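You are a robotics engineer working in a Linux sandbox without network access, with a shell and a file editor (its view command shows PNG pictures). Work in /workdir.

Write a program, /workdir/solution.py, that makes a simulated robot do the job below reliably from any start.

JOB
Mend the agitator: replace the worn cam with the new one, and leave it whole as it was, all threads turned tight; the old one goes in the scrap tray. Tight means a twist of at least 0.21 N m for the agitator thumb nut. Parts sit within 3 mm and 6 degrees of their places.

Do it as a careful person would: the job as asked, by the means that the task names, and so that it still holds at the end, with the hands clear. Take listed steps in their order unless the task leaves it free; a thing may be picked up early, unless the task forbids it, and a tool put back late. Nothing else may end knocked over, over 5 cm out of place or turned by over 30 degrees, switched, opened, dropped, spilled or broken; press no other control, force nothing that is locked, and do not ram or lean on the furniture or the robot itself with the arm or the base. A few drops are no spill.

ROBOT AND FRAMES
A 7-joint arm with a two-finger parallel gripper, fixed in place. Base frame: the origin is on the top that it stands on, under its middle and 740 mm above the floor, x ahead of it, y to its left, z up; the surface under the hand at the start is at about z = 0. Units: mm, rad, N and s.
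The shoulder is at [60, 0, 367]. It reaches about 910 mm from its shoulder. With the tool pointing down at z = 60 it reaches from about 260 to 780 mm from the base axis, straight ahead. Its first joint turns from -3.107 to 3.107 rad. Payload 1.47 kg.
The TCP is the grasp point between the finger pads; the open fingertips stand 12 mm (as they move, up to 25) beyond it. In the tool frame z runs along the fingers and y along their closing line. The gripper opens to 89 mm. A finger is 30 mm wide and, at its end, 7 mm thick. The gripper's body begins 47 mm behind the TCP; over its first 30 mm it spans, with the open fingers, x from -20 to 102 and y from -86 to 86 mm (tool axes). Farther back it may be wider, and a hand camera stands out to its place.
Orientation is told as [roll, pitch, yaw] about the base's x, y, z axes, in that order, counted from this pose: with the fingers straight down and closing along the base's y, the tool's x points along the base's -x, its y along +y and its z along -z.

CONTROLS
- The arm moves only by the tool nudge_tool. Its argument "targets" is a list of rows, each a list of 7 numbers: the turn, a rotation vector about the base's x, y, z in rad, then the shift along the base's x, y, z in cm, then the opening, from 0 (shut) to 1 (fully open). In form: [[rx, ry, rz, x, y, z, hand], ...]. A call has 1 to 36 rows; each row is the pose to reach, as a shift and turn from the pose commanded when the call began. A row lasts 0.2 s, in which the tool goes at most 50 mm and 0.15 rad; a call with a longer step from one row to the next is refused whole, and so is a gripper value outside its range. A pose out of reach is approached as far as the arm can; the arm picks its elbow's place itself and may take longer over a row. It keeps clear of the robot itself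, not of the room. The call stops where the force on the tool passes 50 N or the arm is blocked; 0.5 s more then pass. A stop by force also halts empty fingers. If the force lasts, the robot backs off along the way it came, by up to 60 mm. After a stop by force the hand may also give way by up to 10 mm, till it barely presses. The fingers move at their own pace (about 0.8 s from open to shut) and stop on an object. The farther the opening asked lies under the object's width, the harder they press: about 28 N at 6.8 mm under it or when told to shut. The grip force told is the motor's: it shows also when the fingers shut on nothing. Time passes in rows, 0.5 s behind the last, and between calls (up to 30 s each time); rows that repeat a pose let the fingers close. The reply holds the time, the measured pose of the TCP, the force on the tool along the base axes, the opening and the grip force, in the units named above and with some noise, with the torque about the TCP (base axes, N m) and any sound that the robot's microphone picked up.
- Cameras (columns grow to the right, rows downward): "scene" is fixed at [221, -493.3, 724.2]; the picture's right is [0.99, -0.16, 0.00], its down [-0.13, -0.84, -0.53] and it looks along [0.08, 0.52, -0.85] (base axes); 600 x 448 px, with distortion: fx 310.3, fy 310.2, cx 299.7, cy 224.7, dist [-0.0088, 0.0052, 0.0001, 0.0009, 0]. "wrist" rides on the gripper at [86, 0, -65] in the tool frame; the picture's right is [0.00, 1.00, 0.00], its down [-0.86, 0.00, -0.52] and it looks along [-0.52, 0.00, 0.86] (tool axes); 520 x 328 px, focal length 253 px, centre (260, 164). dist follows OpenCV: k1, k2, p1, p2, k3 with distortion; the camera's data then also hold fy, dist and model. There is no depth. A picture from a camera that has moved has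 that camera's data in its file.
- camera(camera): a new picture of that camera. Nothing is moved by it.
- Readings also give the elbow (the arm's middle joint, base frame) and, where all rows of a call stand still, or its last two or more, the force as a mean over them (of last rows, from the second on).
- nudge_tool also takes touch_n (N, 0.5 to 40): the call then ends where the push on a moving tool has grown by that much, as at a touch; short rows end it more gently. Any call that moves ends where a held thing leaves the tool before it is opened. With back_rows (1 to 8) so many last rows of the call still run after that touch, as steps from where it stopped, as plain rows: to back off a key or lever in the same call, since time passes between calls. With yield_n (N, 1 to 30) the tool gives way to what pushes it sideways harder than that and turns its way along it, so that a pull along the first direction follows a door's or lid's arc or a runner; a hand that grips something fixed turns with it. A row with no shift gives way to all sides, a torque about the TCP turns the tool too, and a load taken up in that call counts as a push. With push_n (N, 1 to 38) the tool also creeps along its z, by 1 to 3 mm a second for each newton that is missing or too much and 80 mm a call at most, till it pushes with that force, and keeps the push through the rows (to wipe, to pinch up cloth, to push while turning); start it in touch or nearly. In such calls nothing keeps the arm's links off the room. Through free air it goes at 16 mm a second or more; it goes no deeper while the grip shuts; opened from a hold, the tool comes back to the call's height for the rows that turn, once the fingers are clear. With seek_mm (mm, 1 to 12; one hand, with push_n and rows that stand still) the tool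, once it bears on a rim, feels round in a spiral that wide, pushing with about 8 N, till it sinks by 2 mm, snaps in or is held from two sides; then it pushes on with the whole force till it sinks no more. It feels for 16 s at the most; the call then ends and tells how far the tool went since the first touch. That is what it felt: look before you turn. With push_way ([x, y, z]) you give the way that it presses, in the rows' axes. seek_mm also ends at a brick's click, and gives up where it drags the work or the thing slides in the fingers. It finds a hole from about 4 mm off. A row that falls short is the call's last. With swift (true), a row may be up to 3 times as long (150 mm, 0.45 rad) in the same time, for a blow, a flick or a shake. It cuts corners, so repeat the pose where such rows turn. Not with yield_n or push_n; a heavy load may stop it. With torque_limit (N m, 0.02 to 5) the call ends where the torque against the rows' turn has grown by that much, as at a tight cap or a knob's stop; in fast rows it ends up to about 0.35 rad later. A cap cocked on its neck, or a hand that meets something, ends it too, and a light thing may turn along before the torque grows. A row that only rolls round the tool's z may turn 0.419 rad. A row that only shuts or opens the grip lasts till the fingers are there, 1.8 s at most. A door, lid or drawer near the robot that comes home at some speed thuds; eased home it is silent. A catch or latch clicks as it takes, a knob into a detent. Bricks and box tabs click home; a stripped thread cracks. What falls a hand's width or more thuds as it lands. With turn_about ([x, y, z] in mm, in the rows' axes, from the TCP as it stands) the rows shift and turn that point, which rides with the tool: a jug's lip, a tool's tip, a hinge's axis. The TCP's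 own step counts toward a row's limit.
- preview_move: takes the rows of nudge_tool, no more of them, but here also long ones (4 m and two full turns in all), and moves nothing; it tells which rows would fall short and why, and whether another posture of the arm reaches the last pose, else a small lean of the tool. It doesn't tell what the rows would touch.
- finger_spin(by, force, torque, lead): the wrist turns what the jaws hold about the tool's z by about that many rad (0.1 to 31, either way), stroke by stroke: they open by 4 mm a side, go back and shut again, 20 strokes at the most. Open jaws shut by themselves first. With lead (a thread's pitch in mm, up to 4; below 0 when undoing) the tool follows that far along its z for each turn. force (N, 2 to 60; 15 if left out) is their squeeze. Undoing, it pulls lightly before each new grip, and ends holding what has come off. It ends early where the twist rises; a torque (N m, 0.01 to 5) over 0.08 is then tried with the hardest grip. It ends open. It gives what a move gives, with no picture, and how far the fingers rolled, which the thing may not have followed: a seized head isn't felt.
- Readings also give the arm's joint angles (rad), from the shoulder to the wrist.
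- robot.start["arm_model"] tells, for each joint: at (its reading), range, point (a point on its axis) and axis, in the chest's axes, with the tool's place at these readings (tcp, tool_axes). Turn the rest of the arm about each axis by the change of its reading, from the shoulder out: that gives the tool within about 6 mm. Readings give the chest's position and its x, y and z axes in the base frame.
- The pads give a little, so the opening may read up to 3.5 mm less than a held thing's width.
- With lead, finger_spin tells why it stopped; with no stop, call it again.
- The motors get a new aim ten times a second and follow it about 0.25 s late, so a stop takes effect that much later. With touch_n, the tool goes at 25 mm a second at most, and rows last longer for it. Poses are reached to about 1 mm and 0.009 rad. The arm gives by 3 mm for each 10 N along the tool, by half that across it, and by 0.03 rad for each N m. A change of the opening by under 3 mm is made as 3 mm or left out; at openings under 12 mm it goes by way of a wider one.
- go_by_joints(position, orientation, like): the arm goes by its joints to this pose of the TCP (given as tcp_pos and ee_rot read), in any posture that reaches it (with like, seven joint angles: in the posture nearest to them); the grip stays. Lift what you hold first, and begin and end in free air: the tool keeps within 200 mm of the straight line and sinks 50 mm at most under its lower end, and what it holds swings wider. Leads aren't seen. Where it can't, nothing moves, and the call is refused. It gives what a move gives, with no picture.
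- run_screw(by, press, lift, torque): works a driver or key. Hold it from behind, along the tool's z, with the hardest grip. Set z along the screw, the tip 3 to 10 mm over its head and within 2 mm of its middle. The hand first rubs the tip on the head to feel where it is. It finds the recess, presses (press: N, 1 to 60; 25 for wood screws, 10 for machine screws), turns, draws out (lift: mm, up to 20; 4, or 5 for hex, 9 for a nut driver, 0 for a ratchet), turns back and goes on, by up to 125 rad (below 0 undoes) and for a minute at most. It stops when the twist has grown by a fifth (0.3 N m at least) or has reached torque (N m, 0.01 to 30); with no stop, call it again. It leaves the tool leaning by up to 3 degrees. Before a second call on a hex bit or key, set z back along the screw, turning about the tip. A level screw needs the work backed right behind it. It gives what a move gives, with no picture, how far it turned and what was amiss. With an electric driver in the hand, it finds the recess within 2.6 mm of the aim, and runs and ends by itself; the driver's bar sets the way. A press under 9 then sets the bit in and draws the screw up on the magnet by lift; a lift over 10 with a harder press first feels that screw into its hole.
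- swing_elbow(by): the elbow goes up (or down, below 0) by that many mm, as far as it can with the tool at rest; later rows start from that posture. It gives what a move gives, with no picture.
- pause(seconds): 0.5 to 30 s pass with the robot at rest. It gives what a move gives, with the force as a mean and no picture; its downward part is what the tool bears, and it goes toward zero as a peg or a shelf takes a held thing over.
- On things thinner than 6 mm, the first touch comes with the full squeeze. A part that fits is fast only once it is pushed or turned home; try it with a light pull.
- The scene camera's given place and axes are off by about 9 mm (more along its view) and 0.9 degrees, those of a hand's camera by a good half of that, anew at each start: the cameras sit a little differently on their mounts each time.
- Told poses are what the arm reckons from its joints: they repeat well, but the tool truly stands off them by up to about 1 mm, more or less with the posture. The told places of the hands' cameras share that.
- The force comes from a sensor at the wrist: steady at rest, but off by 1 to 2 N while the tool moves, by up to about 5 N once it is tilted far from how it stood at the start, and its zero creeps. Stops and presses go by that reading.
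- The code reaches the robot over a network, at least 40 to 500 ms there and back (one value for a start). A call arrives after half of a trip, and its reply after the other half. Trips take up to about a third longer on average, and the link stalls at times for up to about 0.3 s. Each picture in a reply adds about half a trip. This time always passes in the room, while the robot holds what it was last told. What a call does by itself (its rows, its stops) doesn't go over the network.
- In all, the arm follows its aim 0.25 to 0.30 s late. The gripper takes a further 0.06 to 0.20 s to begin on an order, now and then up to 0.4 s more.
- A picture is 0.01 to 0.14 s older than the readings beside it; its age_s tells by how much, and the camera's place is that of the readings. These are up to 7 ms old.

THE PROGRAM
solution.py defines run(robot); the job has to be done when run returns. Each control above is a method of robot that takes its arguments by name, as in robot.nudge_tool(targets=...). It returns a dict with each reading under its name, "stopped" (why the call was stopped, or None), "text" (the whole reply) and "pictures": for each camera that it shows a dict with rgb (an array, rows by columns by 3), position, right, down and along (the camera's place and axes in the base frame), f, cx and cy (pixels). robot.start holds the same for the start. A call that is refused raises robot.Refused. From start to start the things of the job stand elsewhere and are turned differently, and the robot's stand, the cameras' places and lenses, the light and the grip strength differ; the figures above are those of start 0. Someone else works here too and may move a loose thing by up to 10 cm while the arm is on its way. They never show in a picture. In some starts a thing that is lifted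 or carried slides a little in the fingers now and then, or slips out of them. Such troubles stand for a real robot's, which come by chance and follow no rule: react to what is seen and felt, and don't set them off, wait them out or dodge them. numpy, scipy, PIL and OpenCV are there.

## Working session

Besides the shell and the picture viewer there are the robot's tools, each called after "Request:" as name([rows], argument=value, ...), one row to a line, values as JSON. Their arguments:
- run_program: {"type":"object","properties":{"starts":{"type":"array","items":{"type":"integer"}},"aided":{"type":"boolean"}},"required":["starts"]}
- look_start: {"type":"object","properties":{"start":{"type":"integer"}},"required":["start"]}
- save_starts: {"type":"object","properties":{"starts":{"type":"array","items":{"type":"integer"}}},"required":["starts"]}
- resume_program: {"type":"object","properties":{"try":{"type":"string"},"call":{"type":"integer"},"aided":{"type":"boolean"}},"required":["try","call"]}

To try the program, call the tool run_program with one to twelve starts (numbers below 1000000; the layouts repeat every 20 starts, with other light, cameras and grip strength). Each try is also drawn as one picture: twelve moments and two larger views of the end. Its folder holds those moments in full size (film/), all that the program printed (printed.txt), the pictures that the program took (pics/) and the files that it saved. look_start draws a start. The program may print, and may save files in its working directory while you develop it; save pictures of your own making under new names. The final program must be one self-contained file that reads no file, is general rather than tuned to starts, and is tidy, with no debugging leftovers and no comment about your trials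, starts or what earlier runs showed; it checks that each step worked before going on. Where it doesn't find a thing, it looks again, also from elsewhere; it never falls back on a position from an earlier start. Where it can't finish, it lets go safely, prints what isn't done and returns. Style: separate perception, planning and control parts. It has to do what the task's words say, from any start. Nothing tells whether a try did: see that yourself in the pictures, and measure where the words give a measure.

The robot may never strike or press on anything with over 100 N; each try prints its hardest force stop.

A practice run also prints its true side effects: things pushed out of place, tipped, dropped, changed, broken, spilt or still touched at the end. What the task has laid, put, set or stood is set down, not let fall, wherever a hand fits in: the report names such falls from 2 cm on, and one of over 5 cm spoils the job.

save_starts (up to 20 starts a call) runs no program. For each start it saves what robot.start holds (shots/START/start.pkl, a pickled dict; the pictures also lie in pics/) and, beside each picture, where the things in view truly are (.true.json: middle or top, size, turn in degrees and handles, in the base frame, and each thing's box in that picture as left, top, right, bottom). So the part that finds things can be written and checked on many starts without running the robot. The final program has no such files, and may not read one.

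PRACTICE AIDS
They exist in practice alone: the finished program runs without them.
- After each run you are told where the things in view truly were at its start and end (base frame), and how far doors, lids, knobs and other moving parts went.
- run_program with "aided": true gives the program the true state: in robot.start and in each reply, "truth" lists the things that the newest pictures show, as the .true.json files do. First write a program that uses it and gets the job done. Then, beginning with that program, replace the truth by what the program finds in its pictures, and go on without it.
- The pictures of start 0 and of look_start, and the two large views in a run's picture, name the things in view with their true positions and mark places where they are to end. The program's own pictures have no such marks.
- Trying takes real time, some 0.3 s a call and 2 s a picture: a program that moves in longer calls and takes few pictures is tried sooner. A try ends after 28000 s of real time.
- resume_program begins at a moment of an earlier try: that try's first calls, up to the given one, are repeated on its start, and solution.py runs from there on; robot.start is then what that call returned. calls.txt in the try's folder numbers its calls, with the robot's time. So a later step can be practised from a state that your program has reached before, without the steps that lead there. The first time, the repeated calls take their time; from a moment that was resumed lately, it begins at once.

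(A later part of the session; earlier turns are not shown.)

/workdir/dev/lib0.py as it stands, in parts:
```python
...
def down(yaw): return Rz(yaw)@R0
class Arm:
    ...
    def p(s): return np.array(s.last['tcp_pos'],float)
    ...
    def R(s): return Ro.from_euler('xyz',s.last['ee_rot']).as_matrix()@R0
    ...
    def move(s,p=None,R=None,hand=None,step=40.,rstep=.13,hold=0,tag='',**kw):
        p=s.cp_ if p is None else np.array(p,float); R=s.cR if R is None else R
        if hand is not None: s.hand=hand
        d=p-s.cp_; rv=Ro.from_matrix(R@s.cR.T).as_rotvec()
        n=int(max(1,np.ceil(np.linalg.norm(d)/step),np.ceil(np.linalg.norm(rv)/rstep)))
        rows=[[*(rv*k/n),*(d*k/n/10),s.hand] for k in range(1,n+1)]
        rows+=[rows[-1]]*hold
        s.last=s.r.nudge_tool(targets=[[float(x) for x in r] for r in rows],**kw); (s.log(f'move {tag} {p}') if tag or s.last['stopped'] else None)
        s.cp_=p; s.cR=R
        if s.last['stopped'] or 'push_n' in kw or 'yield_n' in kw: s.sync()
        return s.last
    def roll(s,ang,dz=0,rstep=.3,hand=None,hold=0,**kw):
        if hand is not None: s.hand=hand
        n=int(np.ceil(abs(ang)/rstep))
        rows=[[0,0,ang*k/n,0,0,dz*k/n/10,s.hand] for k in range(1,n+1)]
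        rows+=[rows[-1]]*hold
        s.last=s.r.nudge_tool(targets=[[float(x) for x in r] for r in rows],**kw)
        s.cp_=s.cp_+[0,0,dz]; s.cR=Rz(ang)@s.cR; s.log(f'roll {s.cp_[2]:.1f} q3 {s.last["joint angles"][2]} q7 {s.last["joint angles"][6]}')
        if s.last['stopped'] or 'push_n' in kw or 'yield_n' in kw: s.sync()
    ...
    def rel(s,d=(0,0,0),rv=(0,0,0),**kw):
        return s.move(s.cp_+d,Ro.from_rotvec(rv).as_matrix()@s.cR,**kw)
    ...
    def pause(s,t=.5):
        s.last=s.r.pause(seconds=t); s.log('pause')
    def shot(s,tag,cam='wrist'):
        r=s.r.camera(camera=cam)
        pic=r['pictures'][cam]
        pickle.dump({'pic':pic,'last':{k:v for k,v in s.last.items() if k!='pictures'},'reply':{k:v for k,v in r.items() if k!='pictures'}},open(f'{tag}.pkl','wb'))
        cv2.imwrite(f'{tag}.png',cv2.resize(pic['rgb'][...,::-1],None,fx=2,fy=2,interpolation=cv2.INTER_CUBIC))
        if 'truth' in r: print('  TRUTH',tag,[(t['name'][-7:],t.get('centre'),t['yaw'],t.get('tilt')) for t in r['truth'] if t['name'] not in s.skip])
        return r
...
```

```bash
cd /workdir/runs/008_start0 && cut -c1-260 printed.txt | grep -v "w 44" | head -20; tail -2 calls.txt
```

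```text
move grip [ 342. -390.   47.] t 215.1 p [341.6, -390.0, 48.5] r [-0.011, -0.002, -2.663] F [0.1, -0.2, 0.2] M [0.06, 0.0, -0.01] w 42.2 27.7 [0.0, -0.17, 0.35] 
move cam in [ 318. -160.  198.] t 224.4 p [318.0, -159.5, 204.2] r [-0.012, -0.002, -2.197] F [0.4, -0.3, 0.7] M [0.01, 0.03, 0.01] w 42.2 27.5  stopped in row 20: the force on the tool changed by as much 
  TRUTH c [('new cam', [318.0, -159.0, 173.0], 90.0, 0), ('or seal', [371.0, 59.0, 5.0], -90.0, 0), ('umb nut', [481.0, -80.0, 7.0], 54.0, 0)]
move grip [371.  59.  26.] t 234.8 p [370.5, 59.5, 26.4] r [-0.002, 0.0, -2.829] F [0.1, -0.3, 0.4] M [0.02, 0.0, 0.01] w 35.0 27.3 [0.13, -0.2, 0.42] 
move seal in [ 318. -160.  212.] t 244.6 p [318.0, -159.4, 216.7] r [0.002, 0.0, -2.197] F [0.2, -0.2, 0.5] M [0.02, 0.07, 0.01] w 35.0 27.5  stopped in row 18: the force on the tool changed by as much 
  TRUTH s [('new cam', [318.0, -159.0, 173.0], 90.0, 0), ('or seal', [318.0, -159.0, 195.0], -54.0, 0), ('umb nut', [481.0, -80.0, 7.0], 54.0, 0)]
move seek [ 318.  -159.4  216.7] t 250.2 p [317.5, -160.3, 216.8] r [0.002, 0.007, -2.192] F [0.6, 0.1, 0.3] M [0.01, 0.02, 0.0] w 35.0 26.7 [-0.71, 0.05, 7.91] stopped in row 4: it sank and bears again, or is held from t
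      ['the tool went since the first touch: [-1.1, -0.9, 0.1]']
  TRUTH s2 [('new cam', [318.0, -160.0, 173.0], 90.0, 0), ('or seal', [318.0, -160.0, 195.0], -54.0, 0), ('umb nut', [481.0, -80.0, 7.0], 54.0, 0)]
move grip [481. -80.  27.] t 261.3 p [480.7, -81.1, 27.2] r [0.0, 0.002, -2.201] F [0.4, -0.1, 0.0] M [0.01, 0.07, 0.0] w 30.4 27.6 [0.32, -0.23, 0.15] 
move nut on [ 318. -160.  225.] t 267.9 p [317.0, -160.9, 232.4] r [-0.002, 0.0, -2.201] F [-0.1, 0.0, 0.4] M [0.01, 0.03, 0.02] w 30.4 27.2  stopped in row 7: the force on the tool changed by as much a
  TRUTH n [('new cam', [318.0, -160.0, 173.0], 90.0, 0), ('or seal', [318.0, -160.0, 195.0], -54.0, 0), ('umb nut', [318.0, -160.0, 213.0], 54.0, 0)]
roll 231.6 q3 -0.799 q7 2.686 t 274.1 p [319.2, -159.2, 232.0] r [-0.002, -0.005, 0.319] F [3.4, 5.0, -0.1] M [-0.07, -0.26, 0.02] w 30.4 28.4 [3.77, 4.56, -0.32] 
  TRUTH n0 [('new cam', [318.0, -160.0, 173.0], 90.0, 0), ('or seal', [318.0, -160.0, 195.0], -54.0, 0), ('umb nut', [318.0, -160.0, 212.0], -162.0, 0)]
roll 230.9 q3 -0.806 q7 2.69 t 286.2 p [318.8, -159.6, 231.2] r [0.0, -0.005, 0.318] F [4.0, 5.7, 0.0] M [0.14, -0.23, 0.03] w 30.4 27.7 [4.02, 5.62, 0.08] 
  TRUTH n1 [('new cam', [318.0, -160.0, 173.0], 90.0, 0), ('or seal', [318.0, -160.0, 195.0], -54.0, 0), ('umb nut', [318.0, -160.0, 211.0], -18.0, 0)]
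roll 230.1 q3 -0.815 q7 2.697 t 298.1 p [319.2, -159.7, 229.9] r [0.002, -0.004, 0.314] F [3.9, 5.1, 0.1] M [-0.03, -0.15, 0.0] w 30.4 28.5 [3.51, 5.21, 0.09] 
  TRUTH n2 [('new cam', [318.0, -160.0, 173.0], 90.0, 0), ('or seal', [318.0, -160.0, 195.0], -54.0, 0), ('umb nut', [318.0, -160.0, 210.0], 126.0, 0)]
roll 229.4 q3 -0.806 q7 2.695 t 310.8 p [318.7, -159.7, 229.1] r [0.0, -0.005, 0.309] F [3.1, 3.9, 0.0] M [-0.11, -0.23, 0.03] w 30.4 27.6 [3.31, 3.93, 0.0] 
  TRUTH n3 [('new cam', [318.0, -160.0, 173.0], 90.0, 0), ('or seal', [318.0, -160.0, 195.0], -54.0, 0), ('umb nut', [318.0, -160.0, 210.0], -90.0, 0)]
221 367.9 s nudge_tool
222 368.0 s camera
```

```bash
cd /workdir && cat dev/lib0.py > solution.py; cat >> solution.py <<'E'
def run(robot):
    a=Arm(robot); a.skip+=('new cam','worn cam','agitator seal')
    c=np.array([318,-160,0.]); R=down(-2.199)
    a.pause(1)
    a.move(hand=.5,hold=2,tag='open'); a.move(hand=0,hold=2,tag='shut')
    a.roll(0.6,rstep=.05,torque_limit=.15); a.shot('x')
    for k in range(4): a.roll(0.02,hold=2)
    a.roll(.3,hold=2)
    for k in range(14): a.roll(-0.05,hold=2)
    a.shot('x')
    a.move(hand=1); a.move(c+[0,0,300],R)
    a.move([454,30,300]); a.move([454,30,64]); a.move(hand=52/89,hold=2,tag='grip'); a.move([454,30,300]); a.move(c+[0,0,300])
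    a.move(c+[0,0,250],step=5,touch_n=4,tag='cup'); a.move(c+[0,0,236],step=2,touch_n=3,tag='cup'); a.shot('c0')
    for k in range(8): a.rel((0,0,-1),hold=2,tag='push')
    a.shot('c1')
    for k in range(14): a.rel((0,0,1),hold=2,tag='pull')
E
```

```text
(no output)
```

Request:
resume_program(try="008_start0", call=221, aided=true)

```text
start 0: the program ran to its end; ended at 442 s after 58 calls; force stops 0; side effects: ag cup is still touched; picture: runs/009_start0/film.png
truly, at the start (base frame, mm): agitator base middle [318.0, -160.0, 86.0], turned -90.0 degrees; agitator auger middle [318.0, -160.0, 131.0], turned -90.0 degrees; new cam middle [342.0, -390.0, 17.0], turned 63.0 degrees; softener cup middle [318.0, -160.0, 214.0], turned -90.0 degrees; scrap top [231.0, 85.0, 4.0], turned -97.0 degrees; leaflet middle [560.0, -480.0, 133.0], turned -100.0 degrees
truly, at the end (base frame, mm): agitator base middle [318.0, -160.0, 86.0], turned -90.0 degrees; agitator auger middle [318.0, -160.0, 131.0], turned -90.0 degrees; softener cup middle [317.0, -160.0, 221.0], turned -90.0 degrees; worn cam middle [239.0, 85.0, 21.0], turned -90.0 degrees; scrap top [231.0, 85.0, 4.0], turned -97.0 degrees; scrap tray middle [231.0, 85.0, 15.0], turned -97.0 degrees; leaflet middle [560.0, -480.0, 133.0], turned -100.0 degrees
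.03, 0.15, 0.01] w 57.8 17.1 [-2.98, 2.04, 18.05] 
  TRUTH c1 [('r auger', [318.0, -160.0, 131.0], -90.0, 0), ('umb nut', [318.0, -160.0, 206.0], 57.0, 0), ('ner cup', [319.0, -160.0, 215.0], -90.0, 0)]
move pull [ 318.2 -160.2  233.5] t 426.4 p [318.9, -160.0, 239.8] r [0.0, 0.002, -2.215] F [-2.1, 1.9, 14.3] M [-0.01, 0.12, 0.02] w 57.8 16.2 [-2.31, 1.66, 14.64] 
move pull [ 318.2 -160.2  234.5] t 427.6 p [318.8, -160.0, 239.8] r [0.0, 0.002, -2.215] F [-1.5, 1.5, 12.0] M [-0.03, 0.07, 0.02] w 57.8 17.0 [-1.52, 1.28, 12.0] 
move pull [ 318.2 -160.2  235.5] t 428.8 p [318.7, -160.0, 239.8] r [0.002, 0.002, -2.215] F [-0.7, 1.0, 9.5] M [-0.01, 0.01, 0.02] w 57.8 16.3 [-0.79, 0.91, 9.79] 
move pull [ 318.2 -160.2  236.5] t 430.0 p [318.6, -160.0, 239.8] r [0.002, 0.002, -2.215] F [0.1, 0.5, 6.9] M [-0.03, -0.03, 0.02] w 57.8 16.2 [0.05, 0.5, 7.29] 
move pull [ 318.2 -160.2  237.5] t 431.2 p [318.4, -160.0, 239.9] r [0.002, 0.002, -2.215] F [0.7, 0.1, 4.6] M [-0.05, -0.04, 0.02] w 57.8 16.2 [0.73, 0.08, 4.87] 
move pull [ 318.2 -160.2  238.5] t 432.4 p [318.3, -160.0, 239.9] r [0.002, 0.002, -2.215] F [0.4, 0.0, 4.7] M [-0.03, -0.05, 0.02] w 57.8 16.2 [0.49, 0.01, 4.67] 
move pull [ 318.2 -160.2  239.5] t 433.6 p [317.9, -159.7, 239.9] r [-0.002, 0.002, -2.213] F [0.4, 0.1, 0.5] M [0.02, -0.04, 0.02] w 57.8 16.5 [0.59, -0.06, 0.93] 
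move pull [ 318.2 -160.2  240.5] t 434.8 p [317.9, -159.8, 239.9] r [-0.002, 0.0, -2.213] F [0.4, 0.1, 0.4] M [0.0, -0.03, 0.02] w 57.8 16.1 [0.38, 0.2, 0.4] 
move pull [ 318.2 -160.2  241.5] t 435.9 p [318.0, -159.5, 240.8] r [-0.002, 0.0, -2.213] F [0.2, 0.0, -0.7] M [-0.01, -0.03, 0.02] w 57.8 16.1 [0.42, -0.06, -0.55] 
move pull [ 318.2 -160.2  242.5] t 437.1 p [317.9, -159.3, 241.9] r [-0.002, 0.0, -2.213] F [0.1, -0.4, -0.9] M [0.05, -0.01, 0.02] w 57.8 16.7 [0.17, -0.2, -0.66] 
move pull [ 318.2 -160.2  243.5] t 438.3 p [317.9, -159.4, 243.5] r [-0.002, 0.0, -2.215] F [0.0, 0.0, -0.9] M [-0.02, -0.02, 0.01] w 57.8 16.3 [0.27, -0.07, -0.82] 
move pull [ 318.2 -160.2  244.5] t 439.5 p [318.0, -159.4, 244.4] r [-0.002, 0.0, -2.213] F [0.2, 0.1, -0.9] M [-0.04, 0.02, 0.01] w 57.8 16.2 [0.19, 0.08, -0.86] 
move pull [ 318.2 -160.2  245.5] t 440.7 p [317.9, -159.3, 245.0] r [-0.002, 0.0, -2.213] F [0.2, -0.1, -0.7] M [0.0, 0.02, 0.01] w 57.8 16.0 [0.26, 0.05, -0.75] 
move pull [ 318.2 -160.2  246.5] t 441.9 p [317.7, -159.5, 246.0] r [-0.002, 0.0, -2.213] F [0.2, 0.3, -0.9] M [-0.06, 0.02, 0.02] w 57.8 16.0 [0.15, 0.15, -0.79]
```

```bash
cd /workdir/runs/009_start0 && sed -E 's/q3 [^ ]+ q7 [^ ]+ //; s/move (push|pull) \[[^]]* ([0-9.]+) *\]/\1 \2/; s/ r \[[^,]*,[^,]*,/ r[/' printed.txt | cut -c1-170 | head -48
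```

```text
pause t 369.8 p [316.9, -159.7, 225.9] r[ 2.896] F [0.5, 0.3, 0.5] M [-0.08, -0.1, -0.35] w 30.4 27.9 [0.93, 0.53, 0.28] 
move open [ 316.9 -159.7  225.9] t 371.2 p [316.9, -159.6, 225.8] r[ 2.906] F [0.4, -0.1, 0.3] M [0.0, 0.04, 0.01] w 44.8 0.1 [0.46, -0.06, 0.16] 
move shut [ 316.9 -159.7  225.9] t 372.8 p [316.8, -159.6, 225.8] r[ 2.906] F [0.7, -0.6, 0.4] M [0.29, 0.09, -0.09] w 30.4 28.2 [0.32, -0.08, 0.39] 
roll 225.9 t 373.7 p [317.0, -159.7, 225.8] r[ 2.922] F [0.9, -0.4, 0.2] M [-0.06, 0.11, 0.36] w 30.4 28.4  stopped in row 2: the torque grew by the amount asked; the c
  TRUTH x [('r auger', [318.0, -160.0, 131.0], -90.0, 0), ('umb nut', [318.0, -160.0, 206.0], 59.0, 0), ('ner cup', [454.0, 30.0, 38.0], -90.0, 0)]
roll 225.8 t 375.0 p [317.0, -159.7, 225.8] r[ 2.922] F [0.1, 0.7, 0.4] M [-0.23, -0.02, -0.04] w 30.4 28.1 [0.64, 0.52, 0.35] 
roll 225.8 t 376.2 p [317.0, -159.7, 225.8] r[ 2.936] F [0.1, 0.3, 0.8] M [0.13, 0.08, -0.31] w 30.4 28.4 [0.63, 0.7, 0.2] 
roll 225.8 t 377.4 p [317.0, -159.7, 225.8] r[ 2.958] F [0.3, 0.0, 0.3] M [0.18, 0.09, -0.31] w 30.4 27.9 [0.47, 0.48, 0.2] 
roll 225.8 t 378.6 p [317.0, -159.7, 225.8] r[ 2.981] F [0.2, 0.8, 0.0] M [-0.27, -0.05, -0.18] w 30.4 27.7 [0.44, 0.37, 0.3] 
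roll 225.8 t 380.6 p [317.0, -159.9, 225.9] r[ -2.993] F [2.4, -2.8, -0.1] M [0.02, -0.03, 0.05] w 30.4 28.0 [0.53, -1.02, 0.2] 
roll 225.8 t 381.8 p [317.0, -159.9, 225.9] r[ -3.042] F [2.3, -2.3, 1.2] M [0.01, 0.02, 0.04] w 30.4 27.9 [2.62, -2.44, 1.18] 
roll 225.8 t 382.9 p [316.9, -159.9, 225.8] r[ -3.095] F [2.2, -3.1, 0.9] M [0.05, 0.06, 0.05] w 30.4 27.5 [2.04, -2.91, 1.0] 
roll 225.8 t 384.1 p [316.9, -159.9, 225.8] r[ 3.14] F [3.8, -3.6, 0.0] M [0.0, 0.07, 0.13] w 30.4 27.3 [3.05, -3.15, 0.34] 
roll 225.8 t 385.3 p [317.0, -159.8, 225.8] r[ 3.095] F [2.3, -2.8, 0.1] M [-0.16, -0.2, 0.13] w 30.4 28.2 [2.75, -3.02, 0.01] 
roll 225.8 t 386.5 p [316.9, -159.8, 225.8] r[ 3.042] F [-1.0, -2.6, 2.5] M [0.0, 0.03, 0.08] w 30.4 27.7 [-0.86, -2.63, 2.23] 
roll 225.8 t 387.7 p [317.1, -159.7, 225.8] r[ 2.998] F [0.1, -4.0, 0.0] M [0.05, 0.0, 0.28] w 30.4 27.9 [0.17, -3.74, -0.04] 
roll 225.8 t 388.9 p [317.0, -159.6, 225.8] r[ 2.953] F [3.1, -4.0, 0.0] M [0.01, 0.08, 0.41] w 30.4 27.7 [2.7, -3.97, -0.13] 
roll 225.8 t 390.1 p [316.9, -159.6, 225.8] r[ 2.901] F [2.9, -3.6, 0.0] M [-0.25, -0.02, 0.4] w 30.4 28.4 [3.15, -3.78, -0.18] 
roll 225.8 t 391.3 p [316.9, -159.5, 225.8] r[ 2.857] F [1.9, -4.0, -0.1] M [-0.06, 0.02, 0.46] w 30.8 28.3 [2.22, -4.08, -0.04] 
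roll 225.8 t 392.5 p [316.5, -159.4, 225.7] r[ 2.803] F [0.3, -1.0, -0.3] M [0.11, -0.02, 0.43] w 31.2 27.3 [0.37, -0.84, 0.3] 
roll 225.8 t 393.7 p [316.6, -159.4, 225.7] r[ 2.75] F [0.1, -0.5, 0.4] M [0.05, -0.05, 0.33] w 31.2 28.2 [0.5, -0.51, 0.21] 
roll 225.8 t 394.9 p [316.6, -159.3, 225.7] r[ 2.702] F [-0.4, 0.2, 1.0] M [-0.08, 0.04, 0.41] w 31.5 28.6 [0.17, -0.17, 0.12] 
roll 225.8 t 396.1 p [316.7, -159.3, 225.6] r[ 2.651] F [0.4, 0.3, 0.3] M [-0.12, 0.08, 0.35] w 31.5 28.1 [0.46, 0.02, -0.08] 
roll 225.8 t 397.2 p [316.9, -159.4, 225.6] r[ 2.601] F [0.6, -0.6, 0.1] M [0.01, -0.03, 0.24] w 31.9 28.4 [0.44, -0.36, -0.02] 
  TRUTH x [('r auger', [318.0, -160.0, 131.0], -90.0, 0), ('umb nut', [318.0, -160.0, 206.0], 57.0, 0), ('ner cup', [454.0, 30.0, 38.0], -90.0, 0)]
move grip [454.  30.  64.] t 407.2 p [454.0, 30.6, 63.4] r[ -2.213] F [0.1, 0.0, 0.2] M [-0.04, -0.03, 0.03] w 57.8 17.1 [0.35, 0.01, 0.03] 
move cup [ 318. -160.  250.] t 413.6 p [318.0, -159.3, 249.5] r[ -2.213] F [0.1, -0.2, -0.6] M [0.01, -0.01, 0.01] w 57.8 16.1  
move cup [ 318. -160.  236.] t 415.5 p [318.2, -160.2, 240.5] r[ -2.213] F [0.7, -0.1, 0.3] M [-0.03, 0.07, 0.02] w 57.8 16.1  stopped in row 7: the force on the tool cha
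  TRUTH c0 [('r auger', [318.0, -160.0, 131.0], -90.0, 0), ('umb nut', [318.0, -160.0, 206.0], 57.0, 0), ('ner cup', [318.0, -160.0, 215.0], -90.0, 0)]
push 239.5 t 416.8 p [318.0, -159.5, 240.2] r[ -2.213] F [0.2, -0.2, 2.5] M [-0.02, 0.04, 0.01] w 57.8 16.9 [0.33, -0.4, 2.42] 
push 238.5 t 418.0 p [318.2, -159.6, 240.2] r[ -2.213] F [-0.5, -0.1, 5.1] M [0.02, 0.05, 0.02] w 57.8 16.4 [-0.58, 0.2, 5.06] 
push 237.5 t 419.2 p [318.5, -159.7, 240.1] r[ -2.215] F [-0.8, 0.4, 7.4] M [-0.01, 0.1, 0.01] w 57.8 16.6 [-1.17, 0.46, 7.45] 
push 236.5 t 420.4 p [318.6, -159.7, 240.3] r[ -2.215] F [0.2, 0.6, 9.0] M [-0.02, 0.09, 0.02] w 57.8 16.4 [-0.08, 0.6, 9.2] 
push 235.5 t 421.5 p [318.6, -159.9, 240.3] r[ -2.215] F [-0.7, 0.8, 11.6] M [0.01, 0.12, 0.02] w 57.8 15.9 [-0.66, 0.85, 11.52] 
push 234.5 t 422.7 p [318.7, -160.0, 240.3] r[ -2.215] F [-1.8, 1.1, 13.9] M [0.05, 0.11, 0.02] w 57.8 16.5 [-1.47, 1.24, 13.97] 
push 233.5 t 423.9 p [318.8, -160.0, 240.2] r[ -2.215] F [-2.3, 1.7, 16.6] M [0.03, 0.16, 0.01] w 57.8 16.4 [-2.27, 1.7, 16.24] 
push 232.5 t 425.1 p [318.9, -160.1, 239.8] r[ -2.215] F [-2.9, 2.1, 18.1] M [0.03, 0.15, 0.01] w 57.8 17.1 [-2.98, 2.04, 18.05] 
  TRUTH c1 [('r auger', [318.0, -160.0, 131.0], -90.0, 0), ('umb nut', [318.0, -160.0, 206.0], 57.0, 0), ('ner cup', [319.0, -160.0, 215.0], -90.0, 0)]
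pull 233.5 t 426.4 p [318.9, -160.0, 239.8] r[ -2.215] F [-2.1, 1.9, 14.3] M [-0.01, 0.12, 0.02] w 57.8 16.2 [-2.31, 1.66, 14.64] 
pull 234.5 t 427.6 p [318.8, -160.0, 239.8] r[ -2.215] F [-1.5, 1.5, 12.0] M [-0.03, 0.07, 0.02] w 57.8 17.0 [-1.52, 1.28, 12.0] 
pull 235.5 t 428.8 p [318.7, -160.0, 239.8] r[ -2.215] F [-0.7, 1.0, 9.5] M [-0.01, 0.01, 0.02] w 57.8 16.3 [-0.79, 0.91, 9.79] 
pull 236.5 t 430.0 p [318.6, -160.0, 239.8] r[ -2.215] F [0.1, 0.5, 6.9] M [-0.03, -0.03, 0.02] w 57.8 16.2 [0.05, 0.5, 7.29] 
pull 237.5 t 431.2 p [318.4, -160.0, 239.9] r[ -2.215] F [0.7, 0.1, 4.6] M [-0.05, -0.04, 0.02] w 57.8 16.2 [0.73, 0.08, 4.87] 
pull 238.5 t 432.4 p [318.3, -160.0, 239.9] r[ -2.215] F [0.4, 0.0, 4.7] M [-0.03, -0.05, 0.02] w 57.8 16.2 [0.49, 0.01, 4.67] 
pull 239.5 t 433.6 p [317.9, -159.7, 239.9] r[ -2.213] F [0.4, 0.1, 0.5] M [0.02, -0.04, 0.02] w 57.8 16.5 [0.59, -0.06, 0.93] 
pull 240.5 t 434.8 p [317.9, -159.8, 239.9] r[ -2.213] F [0.4, 0.1, 0.4] M [0.0, -0.03, 0.02] w 57.8 16.1 [0.38, 0.2, 0.4] 
pull 241.5 t 435.9 p [318.0, -159.5, 240.8] r[ -2.213] F [0.2, 0.0, -0.7] M [-0.01, -0.03, 0.02] w 57.8 16.1 [0.42, -0.06, -0.55] 
pull 242.5 t 437.1 p [317.9, -159.3, 241.9] r[ -2.213] F [0.1, -0.4, -0.9] M [0.05, -0.01, 0.02] w 57.8 16.7 [0.17, -0.2, -0.66] 
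```

```bash
cd /workdir && grep -n "41[3-6]\.[0-9] s" runs/009_start0/calls.txt; cat dev/lib0.py > solution.py; cat >> solution.py <<'E'
def run(robot):
    a=Arm(robot); a.skip+=('new cam','worn cam','agitator seal')
    c=np.array([318,-160,0.]); R=down(-2.199)
    a.move(hand=0,hold=2,tag='shut')
    for f in (8,14,20,26,32):
        a.move(push_n=f,hold=5,tag=f'push{f}'); a.shot(f'c{f}')
        if 'heard' in a.last: break
    for k in range(7): a.rel((0,0,2),hold=2,tag='pull')
E
```

```text
254:254 413.6 s nudge_tool
255:255 415.5 s nudge_tool
256:256 415.5 s camera
257:257 416.8 s nudge_tool
```

Request:
resume_program(try="009_start0", call=255, aided=true)

```text
start 0: the program ran to its end; ended at 435 s after 18 calls; force stops 0; side effects: ag cup is still touched; picture: runs/010_start0/film.png
truly, at the start (base frame, mm): agitator base middle [318.0, -160.0, 86.0], turned -90.0 degrees; agitator auger middle [318.0, -160.0, 131.0], turned -90.0 degrees; new cam middle [342.0, -390.0, 17.0], turned 63.0 degrees; softener cup middle [318.0, -160.0, 214.0], turned -90.0 degrees; scrap top [231.0, 85.0, 4.0], turned -97.0 degrees; leaflet middle [560.0, -480.0, 133.0], turned -100.0 degrees
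truly, at the end (base frame, mm): agitator base middle [318.0, -160.0, 86.0], turned -90.0 degrees; agitator auger middle [317.0, -160.0, 131.0], turned -90.0 degrees; softener cup middle [318.0, -160.0, 214.0], turned -90.0 degrees; worn cam middle [239.0, 85.0, 21.0], turned -90.0 degrees; scrap top [231.0, 85.0, 4.0], turned -97.0 degrees; scrap tray middle [231.0, 85.0, 15.0], turned -97.0 degrees; leaflet middle [560.0, -480.0, 133.0], turned -100.0 degrees
p', [318.0, -160.0, 215.0], -90.0, 0)]
move push14 [ 318.1 -160.   240.4] t 420.4 p [318.3, -160.0, 240.3] r [-0.002, 0.002, -2.215] F [-1.6, 1.8, 13.8] M [0.07, 0.18, 0.02] w 57.8 27.5 [-1.41, 1.65, 13.15] 
  TRUTH c14 [('r auger', [318.0, -160.0, 131.0], -90.0, 0), ('umb nut', [318.0, -160.0, 206.0], 57.0, 0), ('ner cup', [318.0, -160.0, 215.0], -90.0, 0)]
move push20 [ 318.3 -160.   240.3] t 422.3 p [318.9, -160.2, 240.3] r [-0.004, 0.0, -2.215] F [-3.8, 2.5, 19.0] M [0.09, 0.28, 0.03] w 57.8 27.2 [-3.66, 2.17, 18.77] 
  TRUTH c20 [('r auger', [318.0, -160.0, 131.0], -90.0, 0), ('umb nut', [318.0, -160.0, 206.0], 57.0, 0), ('ner cup', [319.0, -160.0, 215.0], -90.0, 0)]
move push26 [ 318.9 -160.2  240.3] t 424.2 p [319.3, -160.4, 240.2] r [-0.004, 0.002, -2.215] F [-5.3, 3.1, 25.8] M [0.12, 0.38, 0.03] w 57.8 27.2 [-5.37, 3.07, 25.28] 
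  TRUTH c26 [('r auger', [318.0, -160.0, 131.0], -90.0, 0), ('umb nut', [318.0, -160.0, 206.0], 57.0, 0), ('ner cup', [319.0, -161.0, 215.0], -90.0, 0)]
move push32 [ 319.3 -160.4  240.2] t 426.1 p [319.3, -160.0, 238.4] r [-0.004, 0.002, -2.217] F [-8.1, 4.3, 30.6] M [0.17, 0.37, -0.02] w 57.8 27.5 [-6.75, 3.58, 29.71] 
      ['heard: snap']
  TRUTH c32 [('r auger', [318.0, -160.0, 131.0], -90.0, 0), ('umb nut', [318.0, -160.0, 206.0], 57.0, 0), ('ner cup', [319.0, -160.0, 214.0], -90.0, 0)]
move pull [ 319.3 -160.   240.4] t 427.4 p [319.2, -160.0, 238.3] r [-0.004, 0.002, -2.217] F [-7.0, 3.9, 26.5] M [0.11, 0.29, -0.01] w 57.8 27.0 [-7.01, 3.72, 26.73] 
move pull [ 319.3 -160.   242.4] t 428.6 p [319.1, -159.9, 238.3] r [-0.002, 0.002, -2.215] F [-5.2, 3.2, 21.4] M [0.1, 0.23, 0.0] w 57.8 27.2 [-5.34, 3.11, 21.83] 
move pull [ 319.3 -160.   244.4] t 429.8 p [319.0, -159.9, 238.3] r [-0.002, 0.004, -2.215] F [-3.4, 2.5, 16.5] M [0.08, 0.19, 0.01] w 57.8 27.2 [-3.57, 2.37, 16.59] 
move pull [ 319.3 -160.   246.4] t 430.9 p [318.9, -159.9, 238.3] r [0.0, 0.004, -2.215] F [-2.0, 1.8, 11.5] M [0.06, 0.08, 0.01] w 57.8 26.8 [-1.84, 1.71, 11.68] 
move pull [ 319.3 -160.   248.4] t 432.1 p [318.8, -159.8, 238.3] r [0.0, 0.004, -2.215] F [0.0, 1.1, 6.5] M [0.04, 0.02, 0.01] w 57.8 26.7 [-0.03, 1.03, 6.75] 
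move pull [ 319.3 -160.   250.4] t 433.3 p [318.2, -159.6, 238.5] r [0.002, 0.003, -2.215] F [1.6, -0.2, 2.5] M [0.04, -0.08, 0.01] w 57.8 26.5 [1.63, 0.05, 2.32] 
move pull [ 319.3 -160.   252.4] t 434.5 p [317.9, -159.2, 238.8] r [0.0, 0.002, -2.213] F [0.9, -0.1, -2.4] M [0.01, -0.02, 0.01] w 57.8 27.3 [0.8, 0.03, -1.81]
```

```bash
cd /workdir && grep -E " 2(6[1-8]|4[0-4]|2[0-4])\.[0-9] s" runs/008_start0/calls.txt | tr '\n' ';'; cat dev/lib0.py > solution.py; cat >> solution.py <<'E'
def run(robot):
    a=Arm(robot); a.skip+=('new cam','worn cam','agitator seal','softener cup','agitator auger')
    c=np.array([318,-160,0.]); R=down(-2.199)
    def fine(p,R):
        out=[]
        for k in range(6):
            e=np.array(p)-a.p; out.append(e.round(1))
            if k and np.hypot(*e[:2])<.25: break
            a.rel(e*(1 if k==0 else .8),Ro.from_matrix(R@a.R.T).as_rotvec()*(k==0))
        print('fine',*out[1:])
    for off in ((4,0),(3,0),(2.2,0),(1.5,0)):
        o=np.array([*off,0])
        fine(c+o+[0,0,237],R)
        a.rel((0,0,-8),step=.7,touch_n=2.5); a.shot('a')
        a.rel((0,0,-1))
        a.roll(-1.5,-.3,hold=2,rstep=.2)
        a.rel((0,0,3.5),hold=2,tag='pull'); a.shot('b')
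        if a.last['force'][2]<-2: break
        a.rel((0,0,4)); a.roll(1.5)
E
```

```text
155 224.4 s nudge_tool;165 240.5 s nudge_tool;166 244.6 s nudge_tool;167 244.6 s camera;175 261.3 s nudge_tool;176 263.3 s nudge_tool;177 264.9 s nudge_tool;178 265.9 s nudge_tool;179 267.9 s nudge_tool;180 267.9 s camera;
```

Request:
resume_program(try="008_start0", call=178, aided=true)

```text
start 0: the program ran to its end; ended at 321 s after 52 calls; force stops 0; side effects: ag nut is still touched; picture: runs/011_start0/film.png
truly, at the start (base frame, mm): agitator base middle [318.0, -160.0, 86.0], turned -90.0 degrees; agitator auger middle [318.0, -160.0, 131.0], turned -90.0 degrees; new cam middle [342.0, -390.0, 17.0], turned 63.0 degrees; softener cup middle [318.0, -160.0, 214.0], turned -90.0 degrees; scrap top [231.0, 85.0, 4.0], turned -97.0 degrees; leaflet middle [560.0, -480.0, 133.0], turned -100.0 degrees
truly, at the end (base frame, mm): agitator base middle [318.0, -160.0, 86.0], turned -90.0 degrees; agitator auger middle [318.0, -160.0, 131.0], turned -90.0 degrees; new cam middle [318.0, -160.0, 173.0], turned 90.0 degrees; agitator seal middle [318.0, -160.0, 195.0], turned -54.0 degrees; agitator thumb nut middle [321.0, -158.0, 217.0], turned 54.0 degrees; softener cup middle [454.0, 30.0, 38.0], turned -90.0 degrees; worn cam middle [239.0, 85.0, 21.0], turned -90.0 degrees; scrap top [231.0, 85.0, 4.0], turned -97.0 degrees; scrap tray middle [231.0, 85.0, 15.0], turned -97.0 degrees; leaflet middle [560.0, -480.0, 133.0], turned -100.0 degrees
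0.4 -0.6] [-0.1  0.4 -0.5]
move  [ 320.9  -159.62  228.44] t 287.4 p [320.6, -159.6, 232.1] r [0.0, 0.001, -2.203] F [0.5, 0.3, 0.4] M [-0.02, 0.06, 0.01] w 30.4 28.0  stopped in row 10: the force on the tool changed by as much 
  TRUTH a [('umb nut', [322.0, -158.0, 213.0], 54.0, 4)]
roll 230.8 q3 -1.117 q7 0.73 t 290.9 p [320.7, -160.0, 232.1] r [0.0, -0.002, 2.576] F [0.7, 0.0, 3.1] M [0.0, 0.05, 0.01] w 30.4 27.7 [0.54, 0.17, 3.31] 
move pull [ 320.6 -159.6  234.3] t 292.1 p [320.3, -159.7, 233.7] r [0.0, -0.002, 2.583] F [0.2, -0.2, -0.7] M [0.01, 0.0, 0.0] w 30.4 28.3 [0.26, -0.02, -0.49] 
  TRUTH b [('umb nut', [322.0, -161.0, 215.0], -32.0, 4)]
roll 238.3 q3 -1.157 q7 -0.632 t 294.6 p [320.3, -160.1, 238.3] r [0.004, -0.006, -2.199] F [0.2, 0.0, -0.6] M [-0.03, 0.01, 0.0] w 30.4 27.5  
fine [-0.4 -1.2 -0.1] [-0.1  0.2  0.2]
move  [ 320.18 -160.46  228.92] t 298.6 p [320.4, -160.4, 232.1] r [0.0, 0.004, -2.202] F [0.4, 0.0, 0.2] M [0.0, 0.03, 0.0] w 30.4 28.5  stopped in row 9: the force on the tool changed by as much a
  TRUTH a [('umb nut', [322.0, -159.0, 213.0], 54.0, 4)]
roll 230.8 q3 -1.121 q7 0.733 t 302.1 p [320.4, -160.8, 232.0] r [-0.002, 0.003, 2.579] F [0.3, 0.4, 3.5] M [-0.02, 0.04, 0.0] w 30.4 27.6 [0.26, 0.26, 3.36] 
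move pull [ 320.4 -160.4  234.3] t 303.3 p [319.7, -160.3, 234.1] r [-0.002, 0.002, 2.586] F [-0.1, -0.1, -0.5] M [-0.01, -0.03, 0.0] w 30.4 28.0 [0.13, -0.09, -0.59] 
  TRUTH b [('umb nut', [322.0, -161.0, 215.0], -32.0, 4)]
roll 238.3 q3 -1.161 q7 -0.637 t 305.9 p [320.0, -160.7, 238.6] r [-0.002, 0.003, -2.199] F [0.5, -0.3, -0.4] M [0.03, 0.05, 0.01] w 30.4 27.6  
fine [ 0.1 -0.3  0. ] [ 0.1 -0.4  0.2] [ 0.1 -0.3  0.2] [ 0.1  0.7 -0.6] [-0.2 -0.4  0.6]
move  [ 320.06 -160.26  229.02] t 313.3 p [319.6, -160.1, 232.3] r [-0.002, 0.005, -2.203] F [0.3, -0.3, 0.5] M [0.03, 0.04, 0.0] w 30.4 27.8  stopped in row 10: the force on the tool changed by as much 
  TRUTH a [('umb nut', [321.0, -158.0, 213.0], 54.0, 4)]
roll 231.0 q3 -1.122 q7 0.738 t 316.8 p [319.7, -160.4, 232.2] r [-0.002, 0.0, 2.58] F [0.2, 0.2, 3.4] M [-0.02, 0.04, 0.01] w 30.4 27.9 [0.13, 0.27, 3.63] 
move pull [ 319.6 -160.1  234.5] t 318.0 p [319.3, -160.0, 234.3] r [-0.001, 0.0, 2.585] F [0.3, 0.2, -0.7] M [-0.06, 0.02, 0.01] w 30.4 27.9 [0.12, 0.06, -0.43] 
  TRUTH b [('umb nut', [321.0, -161.0, 215.0], -32.0, 4)]
roll 238.5 q3 -1.164 q7 -0.627 t 321.2 p [319.7, -160.1, 237.5] r [0.0, 0.002, -2.203] F [0.3, 0.0, -0.8] M [-0.02, 0.02, 0.0] w 30.4 27.9
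```

```bash
cd /workdir && sed -i "s/if tag or s.last\['stopped'\] else None/if tag else None/" dev/lib0.py; cat dev/lib0.py > solution.py; cat >> solution.py <<'E'
def run(robot):
    a=Arm(robot); a.skip+=('new cam','worn cam','agitator thumb nut','softener cup','agitator auger')
    c=np.array([318,-160,0.]); R=down(-2.199)
    def fine(p,R):
        for k in range(4):
            e=np.array(p)-a.p
            if k and np.hypot(*e[:2])<.35: break
            a.rel(e*(1 if k==0 else .8),Ro.from_matrix(R@a.R.T).as_rotvec()*(k==0))
    for i,off in enumerate(((0,0),(0,1),(0,-1),(1,0),(-1,0),(0,1.8),(0,-1.8),(1.8,0),(-1.8,0),(2.5,1.5))):
        o=R@np.array([*off,0])
        fine(c+o+[0,0,236],R)
        a.rel((0,0,-10),step=.7,touch_n=2); print(off,R.T@(a.p-c),a.last['force'],bool(a.last['stopped'])); a.shot(f'a{i}')
        if i<9: a.rel((0,0,236-a.p[2]))
    a.move(push_n=8,seek_mm=4,hold=3,tag='seek'); a.shot('z')
E
```

```text
(no output)
```

Request:
resume_program(try="008_start0", call=165, aided=true)

```text
start 0: the program ran to its end; ended at 309 s after 56 calls; force stops 0; side effects: ag cam is still touched; ag seal is still touched; picture: runs/012_start0/film.png
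truly, at the start (base frame, mm): agitator base middle [318.0, -160.0, 86.0], turned -90.0 degrees; agitator auger middle [318.0, -160.0, 131.0], turned -90.0 degrees; new cam middle [342.0, -390.0, 17.0], turned 63.0 degrees; softener cup middle [318.0, -160.0, 214.0], turned -90.0 degrees; scrap top [231.0, 85.0, 4.0], turned -97.0 degrees; leaflet middle [560.0, -480.0, 133.0], turned -100.0 degrees
truly, at the end (base frame, mm): agitator base middle [318.0, -160.0, 86.0], turned -90.0 degrees; agitator auger middle [318.0, -160.0, 131.0], turned -90.0 degrees; new cam middle [318.0, -159.0, 173.0], turned 90.0 degrees; agitator seal middle [318.0, -160.0, 196.0], turned -54.0 degrees; agitator thumb nut middle [481.0, -80.0, 7.0], turned 54.0 degrees; softener cup middle [454.0, 30.0, 38.0], turned -90.0 degrees; scrap tray middle [231.0, 85.0, 15.0], turned -97.0 degrees; leaflet middle [560.0, -480.0, 133.0], turned -100.0 degrees
(0, 0) [  -0.12   -0.16 -225.6 ] [0.1, -0.1, 0.2] False
  TRUTH a0 [('or seal', [318.0, -160.0, 207.0], -54.0, 0)]
(0, 1) [   0.07    0.44 -229.  ] [0.1, -0.1, 0.2] True
  TRUTH a1 [('or seal', [319.0, -160.0, 210.0], -54.0, 0)]
(0, -1) [  -0.31   -0.76 -225.4 ] [0.5, 0.0, 0.1] False
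  TRUTH a2 [('or seal', [317.0, -160.0, 207.0], -54.0, 0)]
(1, 0) [   1.12    0.18 -229.  ] [0.1, 0.3, 0.5] True
  TRUTH a3 [('or seal', [319.0, -159.0, 210.0], -54.0, 0)]
(-1, 0) [  -0.8     0.09 -225.5 ] [0.2, -0.1, 0.1] False
  TRUTH a4 [('or seal', [318.0, -161.0, 207.0], -54.0, 0)]
(0, 1.8) [   0.23    1.68 -229.8 ] [0.0, 0.0, 0.8] True
  TRUTH a5 [('or seal', [320.0, -161.0, 211.0], -54.0, 0)]
(0, -1.8) [   0.21   -1.76 -229.9 ] [0.3, 0.0, 0.7] True
  TRUTH a6 [('or seal', [317.0, -159.0, 211.0], -54.0, 0)]
(1.8, 0) [   1.9     0.23 -229.6 ] [0.0, 0.3, 0.7] True
  TRUTH a7 [('or seal', [319.0, -158.0, 211.0], -54.0, 1)]
(-1.8, 0) [  -1.68    0.23 -229.7 ] [0.1, -0.1, 0.4] True
  TRUTH a8 [('or seal', [317.0, -161.0, 211.0], -54.0, 0)]
(2.5, 1.5) [   2.18    1.63 -229.7 ] [0.3, 0.0, 0.4] True
  TRUTH a9 [('or seal', [321.0, -159.0, 211.0], -54.0, 0)]
move seek [ 320.6 -159.2  229.7] t 308.4 p [317.7, -159.2, 215.1] r [0.0, -0.009, -2.194] F [0.2, -0.3, 1.1] M [-0.01, 0.02, 0.0] w 35.0 26.9 [-1.11, -0.49, 6.17] stopped in row 4: it sank and bears again, or is held from t
      ['the tool went since the first touch: [-3.1, -0.3, -14.7]']
  TRUTH z [('or seal', [318.0, -160.0, 196.0], -54.0, 1)]
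```

```bash
cd /workdir && sed -n 163,175p runs/012_start0/calls.txt | tr '\n' ';'; ls runs/012_start0/pics | head -8 | tr '\n' ' '; cat > dev/crop.py <<'E'
import sys,cv2,numpy as np,pickle
out=sys.argv[1];c=int(sys.argv[2]);x0,y0,x1,y1,sc,g=map(float,sys.argv[3].split(','));fs=sys.argv[4:]
L=[]
for f in fs:
    im=pickle.load(open(f,'rb'))['pic']['rgb'][...,::-1] if f.endswith('pkl') else cv2.imread(f)
    im=cv2.resize(im[int(y0):int(y1),int(x0):int(x1)],None,fx=sc,fy=sc,interpolation=cv2.INTER_CUBIC)
    im=(255*(im/255.)**g).astype(np.uint8)
    cv2.putText(im,f[-30:],(3,12),0,.4,(0,255,255),1);L.append(im)
while len(L)%c: L.append(L[0]*0)
cv2.imwrite(out,np.vstack([np.hstack(L[i:i+c]) for i in range(0,len(L),c)]))
E
python3 dev/crop.py dev/v.png 4 190,150,330,290,3,0.6 runs/008_start0/s.pkl runs/012_start0/a0.pkl runs/012_start0/a9.pkl runs/012_start0/z.pkl runs/007_start0/wc2.pkl runs/006_start0/e1.pkl runs/003_start0/cam0.pkl runs/003_start0/cam1.pkl
```

```text
163 236.9 s nudge_tool;164 239.5 s nudge_tool;165 240.5 s nudge_tool;166 241.3 s nudge_tool;167 242.1 s nudge_tool;168 242.9 s nudge_tool;169 243.7 s nudge_tool;170 247.2 s nudge_tool;171 247.3 s camera;172 249.0 s nudge_tool;173 249.8 s nudge_tool;174 252.8 s nudge_tool;175 252.9 s camera;209_wrist.json 209_wrist.png 214_wrist.json 214_wrist.png 221_wrist.json 221_wrist.png 225_wrist.json 225_wrist.png 
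```

View /workdir/dev/v.png

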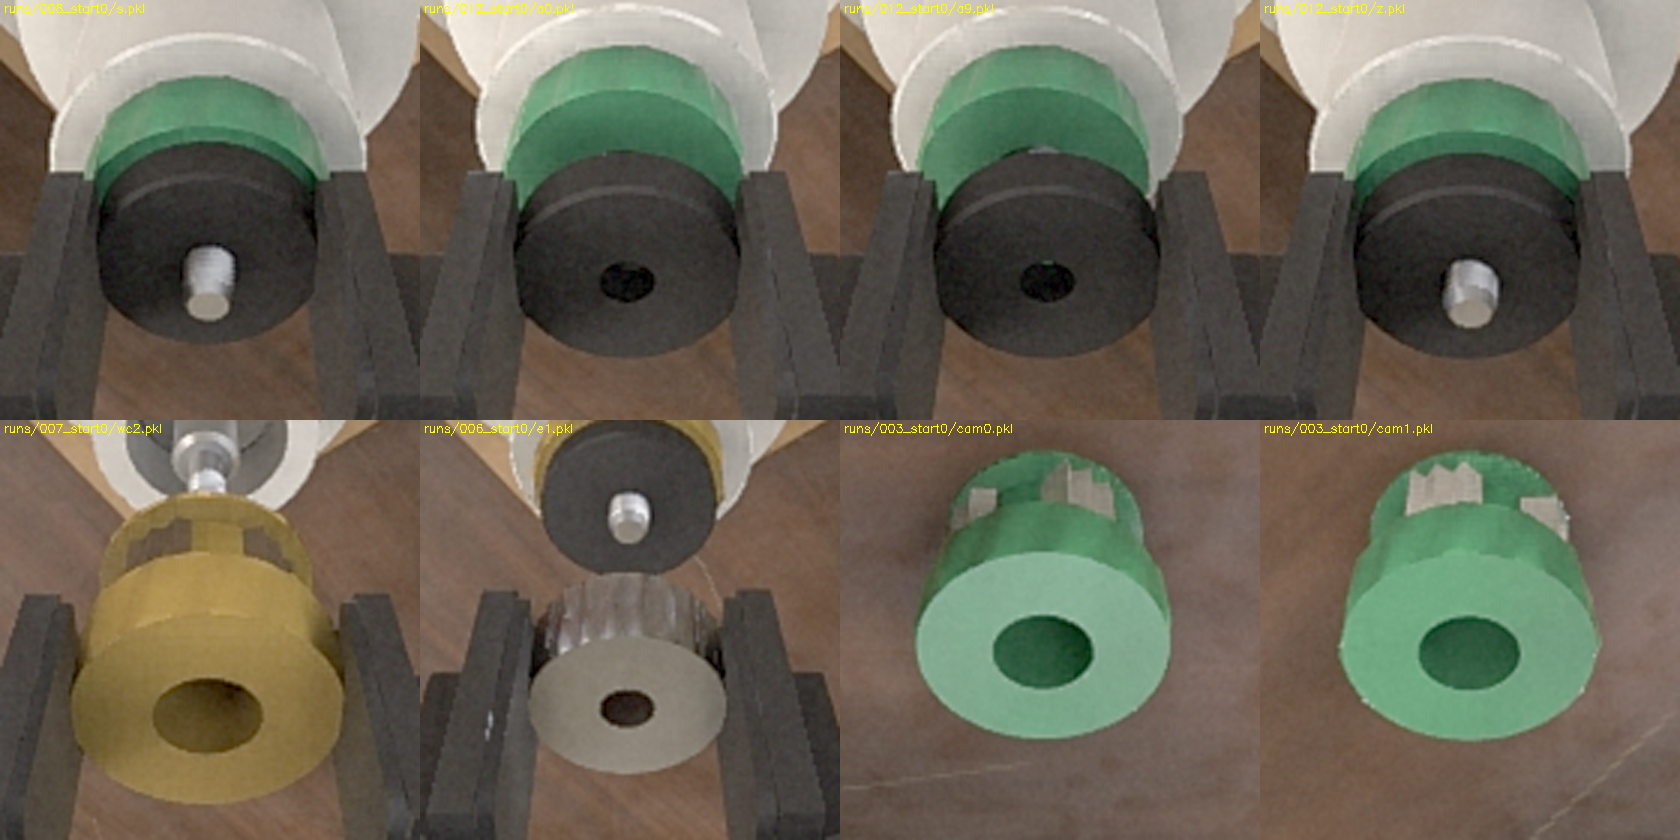

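```bash
mkdir -p /workdir/src && cd /workdir && cat > src/a_head.py <<'E'
"""Mend the agitator: swap its worn cam for the new one and put it together again.

Lengths are in mm, angles in rad, places in the robot's base frame unless said otherwise.
"""
from dataclasses import dataclass, field

import cv2
import numpy as np
from scipy import ndimage
from scipy.optimize import least_squares
from scipy.spatial.transform import Rotation

# ======================================================================================
# Geometry
# ======================================================================================

UP = np.array([0.0, 0.0, 1.0])
TOOL_DOWN = np.diag([-1.0, 1.0, -1.0])
SHOULDER = np.array([60.0, 0.0, 367.0])
FULL_OPENING = 89.0


class Trouble(Exception):
    """A step did not work."""


def turn(vector):
    return Rotation.from_rotvec(vector).as_matrix()


def turn_vector(matrix):
    return Rotation.from_matrix(matrix).as_rotvec()


def turn_between(a, b):
    """The shortest turn that takes the unit vector a to b."""
    axis = np.cross(a, b)
    size = np.linalg.norm(axis)
    if size < 1e-9:
        return np.eye(3) if a @ b > 0 else turn([np.pi, 0.0, 0.0])
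    return turn(axis / size * np.arctan2(size, a @ b))


def wrap(angle, period=2 * np.pi):
    return (angle + period / 2) % period - period / 2


def heading(angle):
    return np.array([np.cos(angle), np.sin(angle), 0.0])


def at_height(point, z):
    return np.array([point[0], point[1], z], float)


def gap(a, b):
    """The level distance between two points."""
    return float(np.hypot(a[0] - b[0], a[1] - b[1]))


def bearing(point):
    """The direction of a point from the shoulder."""
    return np.arctan2(point[1] - SHOULDER[1], point[0] - SHOULDER[0])


def tool_axes(yaw, lean=0.0):
    """The tool pointing down, leaning about its closing line; above 0 the camera rises."""
    return turn(yaw * UP) @ turn([0.0, lean, 0.0]) @ TOOL_DOWN


def yaw_and_swing(axes):
    """Split tool axes into a yaw and a lean (a turn vector, before the yaw)."""
    upright = turn_between(-axes[:, 2], UP) @ axes @ TOOL_DOWN
    yaw = np.arctan2(upright[1, 0], upright[0, 0])
    return yaw, turn_vector(turn(-yaw * UP) @ axes @ TOOL_DOWN)


def easy_yaw(point):
    """The yaw at which the wrist joint is in the middle of its range."""
    return bearing(point) + np.pi


def tip_reach(opening):
    """How far the fingertips stand beyond the TCP; the fingers swing on 55 mm links."""
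    return np.sqrt(55.0 ** 2 - (opening / 2 - 9.0) ** 2) - 30.0


E
cat > dev/collect1.py <<'E'
import pickle
class Arm:
    def __init__(self, robot):
        self.robot=robot; self.reading=robot.start; self.opening=FULL_OPENING
        self.aim,self.aim_axes=self.position,self.axes
    @property
    def position(self): return np.array(self.reading['tcp_pos'],float)
    @property
    def axes(self): return Rotation.from_euler('xyz',self.reading['ee_rot']).as_matrix()@TOOL_DOWN
    def move(self,p,axes):
        y0,s0=yaw_and_swing(self.aim_axes); y1,s1=yaw_and_swing(axes)
        q7=self.reading['joint angles'][6]
        r0=wrap(y0-easy_yaw(self.aim)+q7)-q7; r1=wrap(y1-easy_yaw(p))
        dy=r1-r0+bearing(p)-bearing(self.aim)
        n=int(np.ceil(max(np.linalg.norm(p-self.aim)/40,(abs(dy)+np.linalg.norm(s1-s0))/.14,1)))
        poses=[(self.aim+(p-self.aim)*t,turn((y0+dy*t)*UP)@turn(s0+(s1-s0)*t)@TOOL_DOWN) for t in np.arange(1,n+1)/n]
        poses+=[poses[-1]]
        for i in range(0,len(poses),20):
            ch=poses[i:i+20]
            rows=[[*map(float,turn_vector(a@self.aim_axes.T)),*map(float,(q-self.aim)/10),1.] for q,a in ch]
            self.reading=self.robot.nudge_tool(targets=rows); self.aim,self.aim_axes=ch[-1]
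        print(self.reading['time'],self.reading['tcp_pos'],self.reading['joint angles'],self.reading['stopped'],[k for k in self.reading if 'reach' in k])
def run(robot):
    a=Arm(robot); shots=[]
    def shot(tag):
        r=robot.camera(camera='wrist'); shots.append(dict(tag=tag,pic=r['pictures']['wrist'],truth=r['truth'],reading={k:v for k,v in a.reading.items() if k not in('pictures','truth')}))
    c=np.array([t for t in robot.start['truth'] if t['name']=='agitator base'][0]['centre'])
    top=at_height(c,420); y=easy_yaw(c); sg=-np.sign(a.reading['joint angles'][6])
    a.move(top,tool_axes(y+sg*2.2))
    q=a.reading['joint angles']
    a.reading=robot.go_by_joints(position=list(map(float,top)),orientation=[0,0,float(wrap(y+sg*2.2))],like=[float(bearing(c)),q[1],0,q[3],0,q[5],float(-sg*2.2)])
    print('joints',a.reading['time'],a.reading['tcp_pos'],a.reading['joint angles'])
    for r in (2.2,.75,-.75,-2.2):
        a.move(top,tool_axes(y+sg*r)); shot('survey')
    for r,o,z in ((-2.0,(0,0),285),(0,(0,45),290),(0,(0,-45),290),(0,(-45,0),290),(0,(0,0),280),(2.0,(0,0),285)):
        ax=tool_axes(y+sg*r)
        a.move(at_height(c,z)+ax@[*o,0],ax); shot('near')
    pickle.dump(shots,open('shots.pkl','wb'))
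E
cat src/a_head.py dev/collect1.py > solution.py
```

```text
(no output)
```

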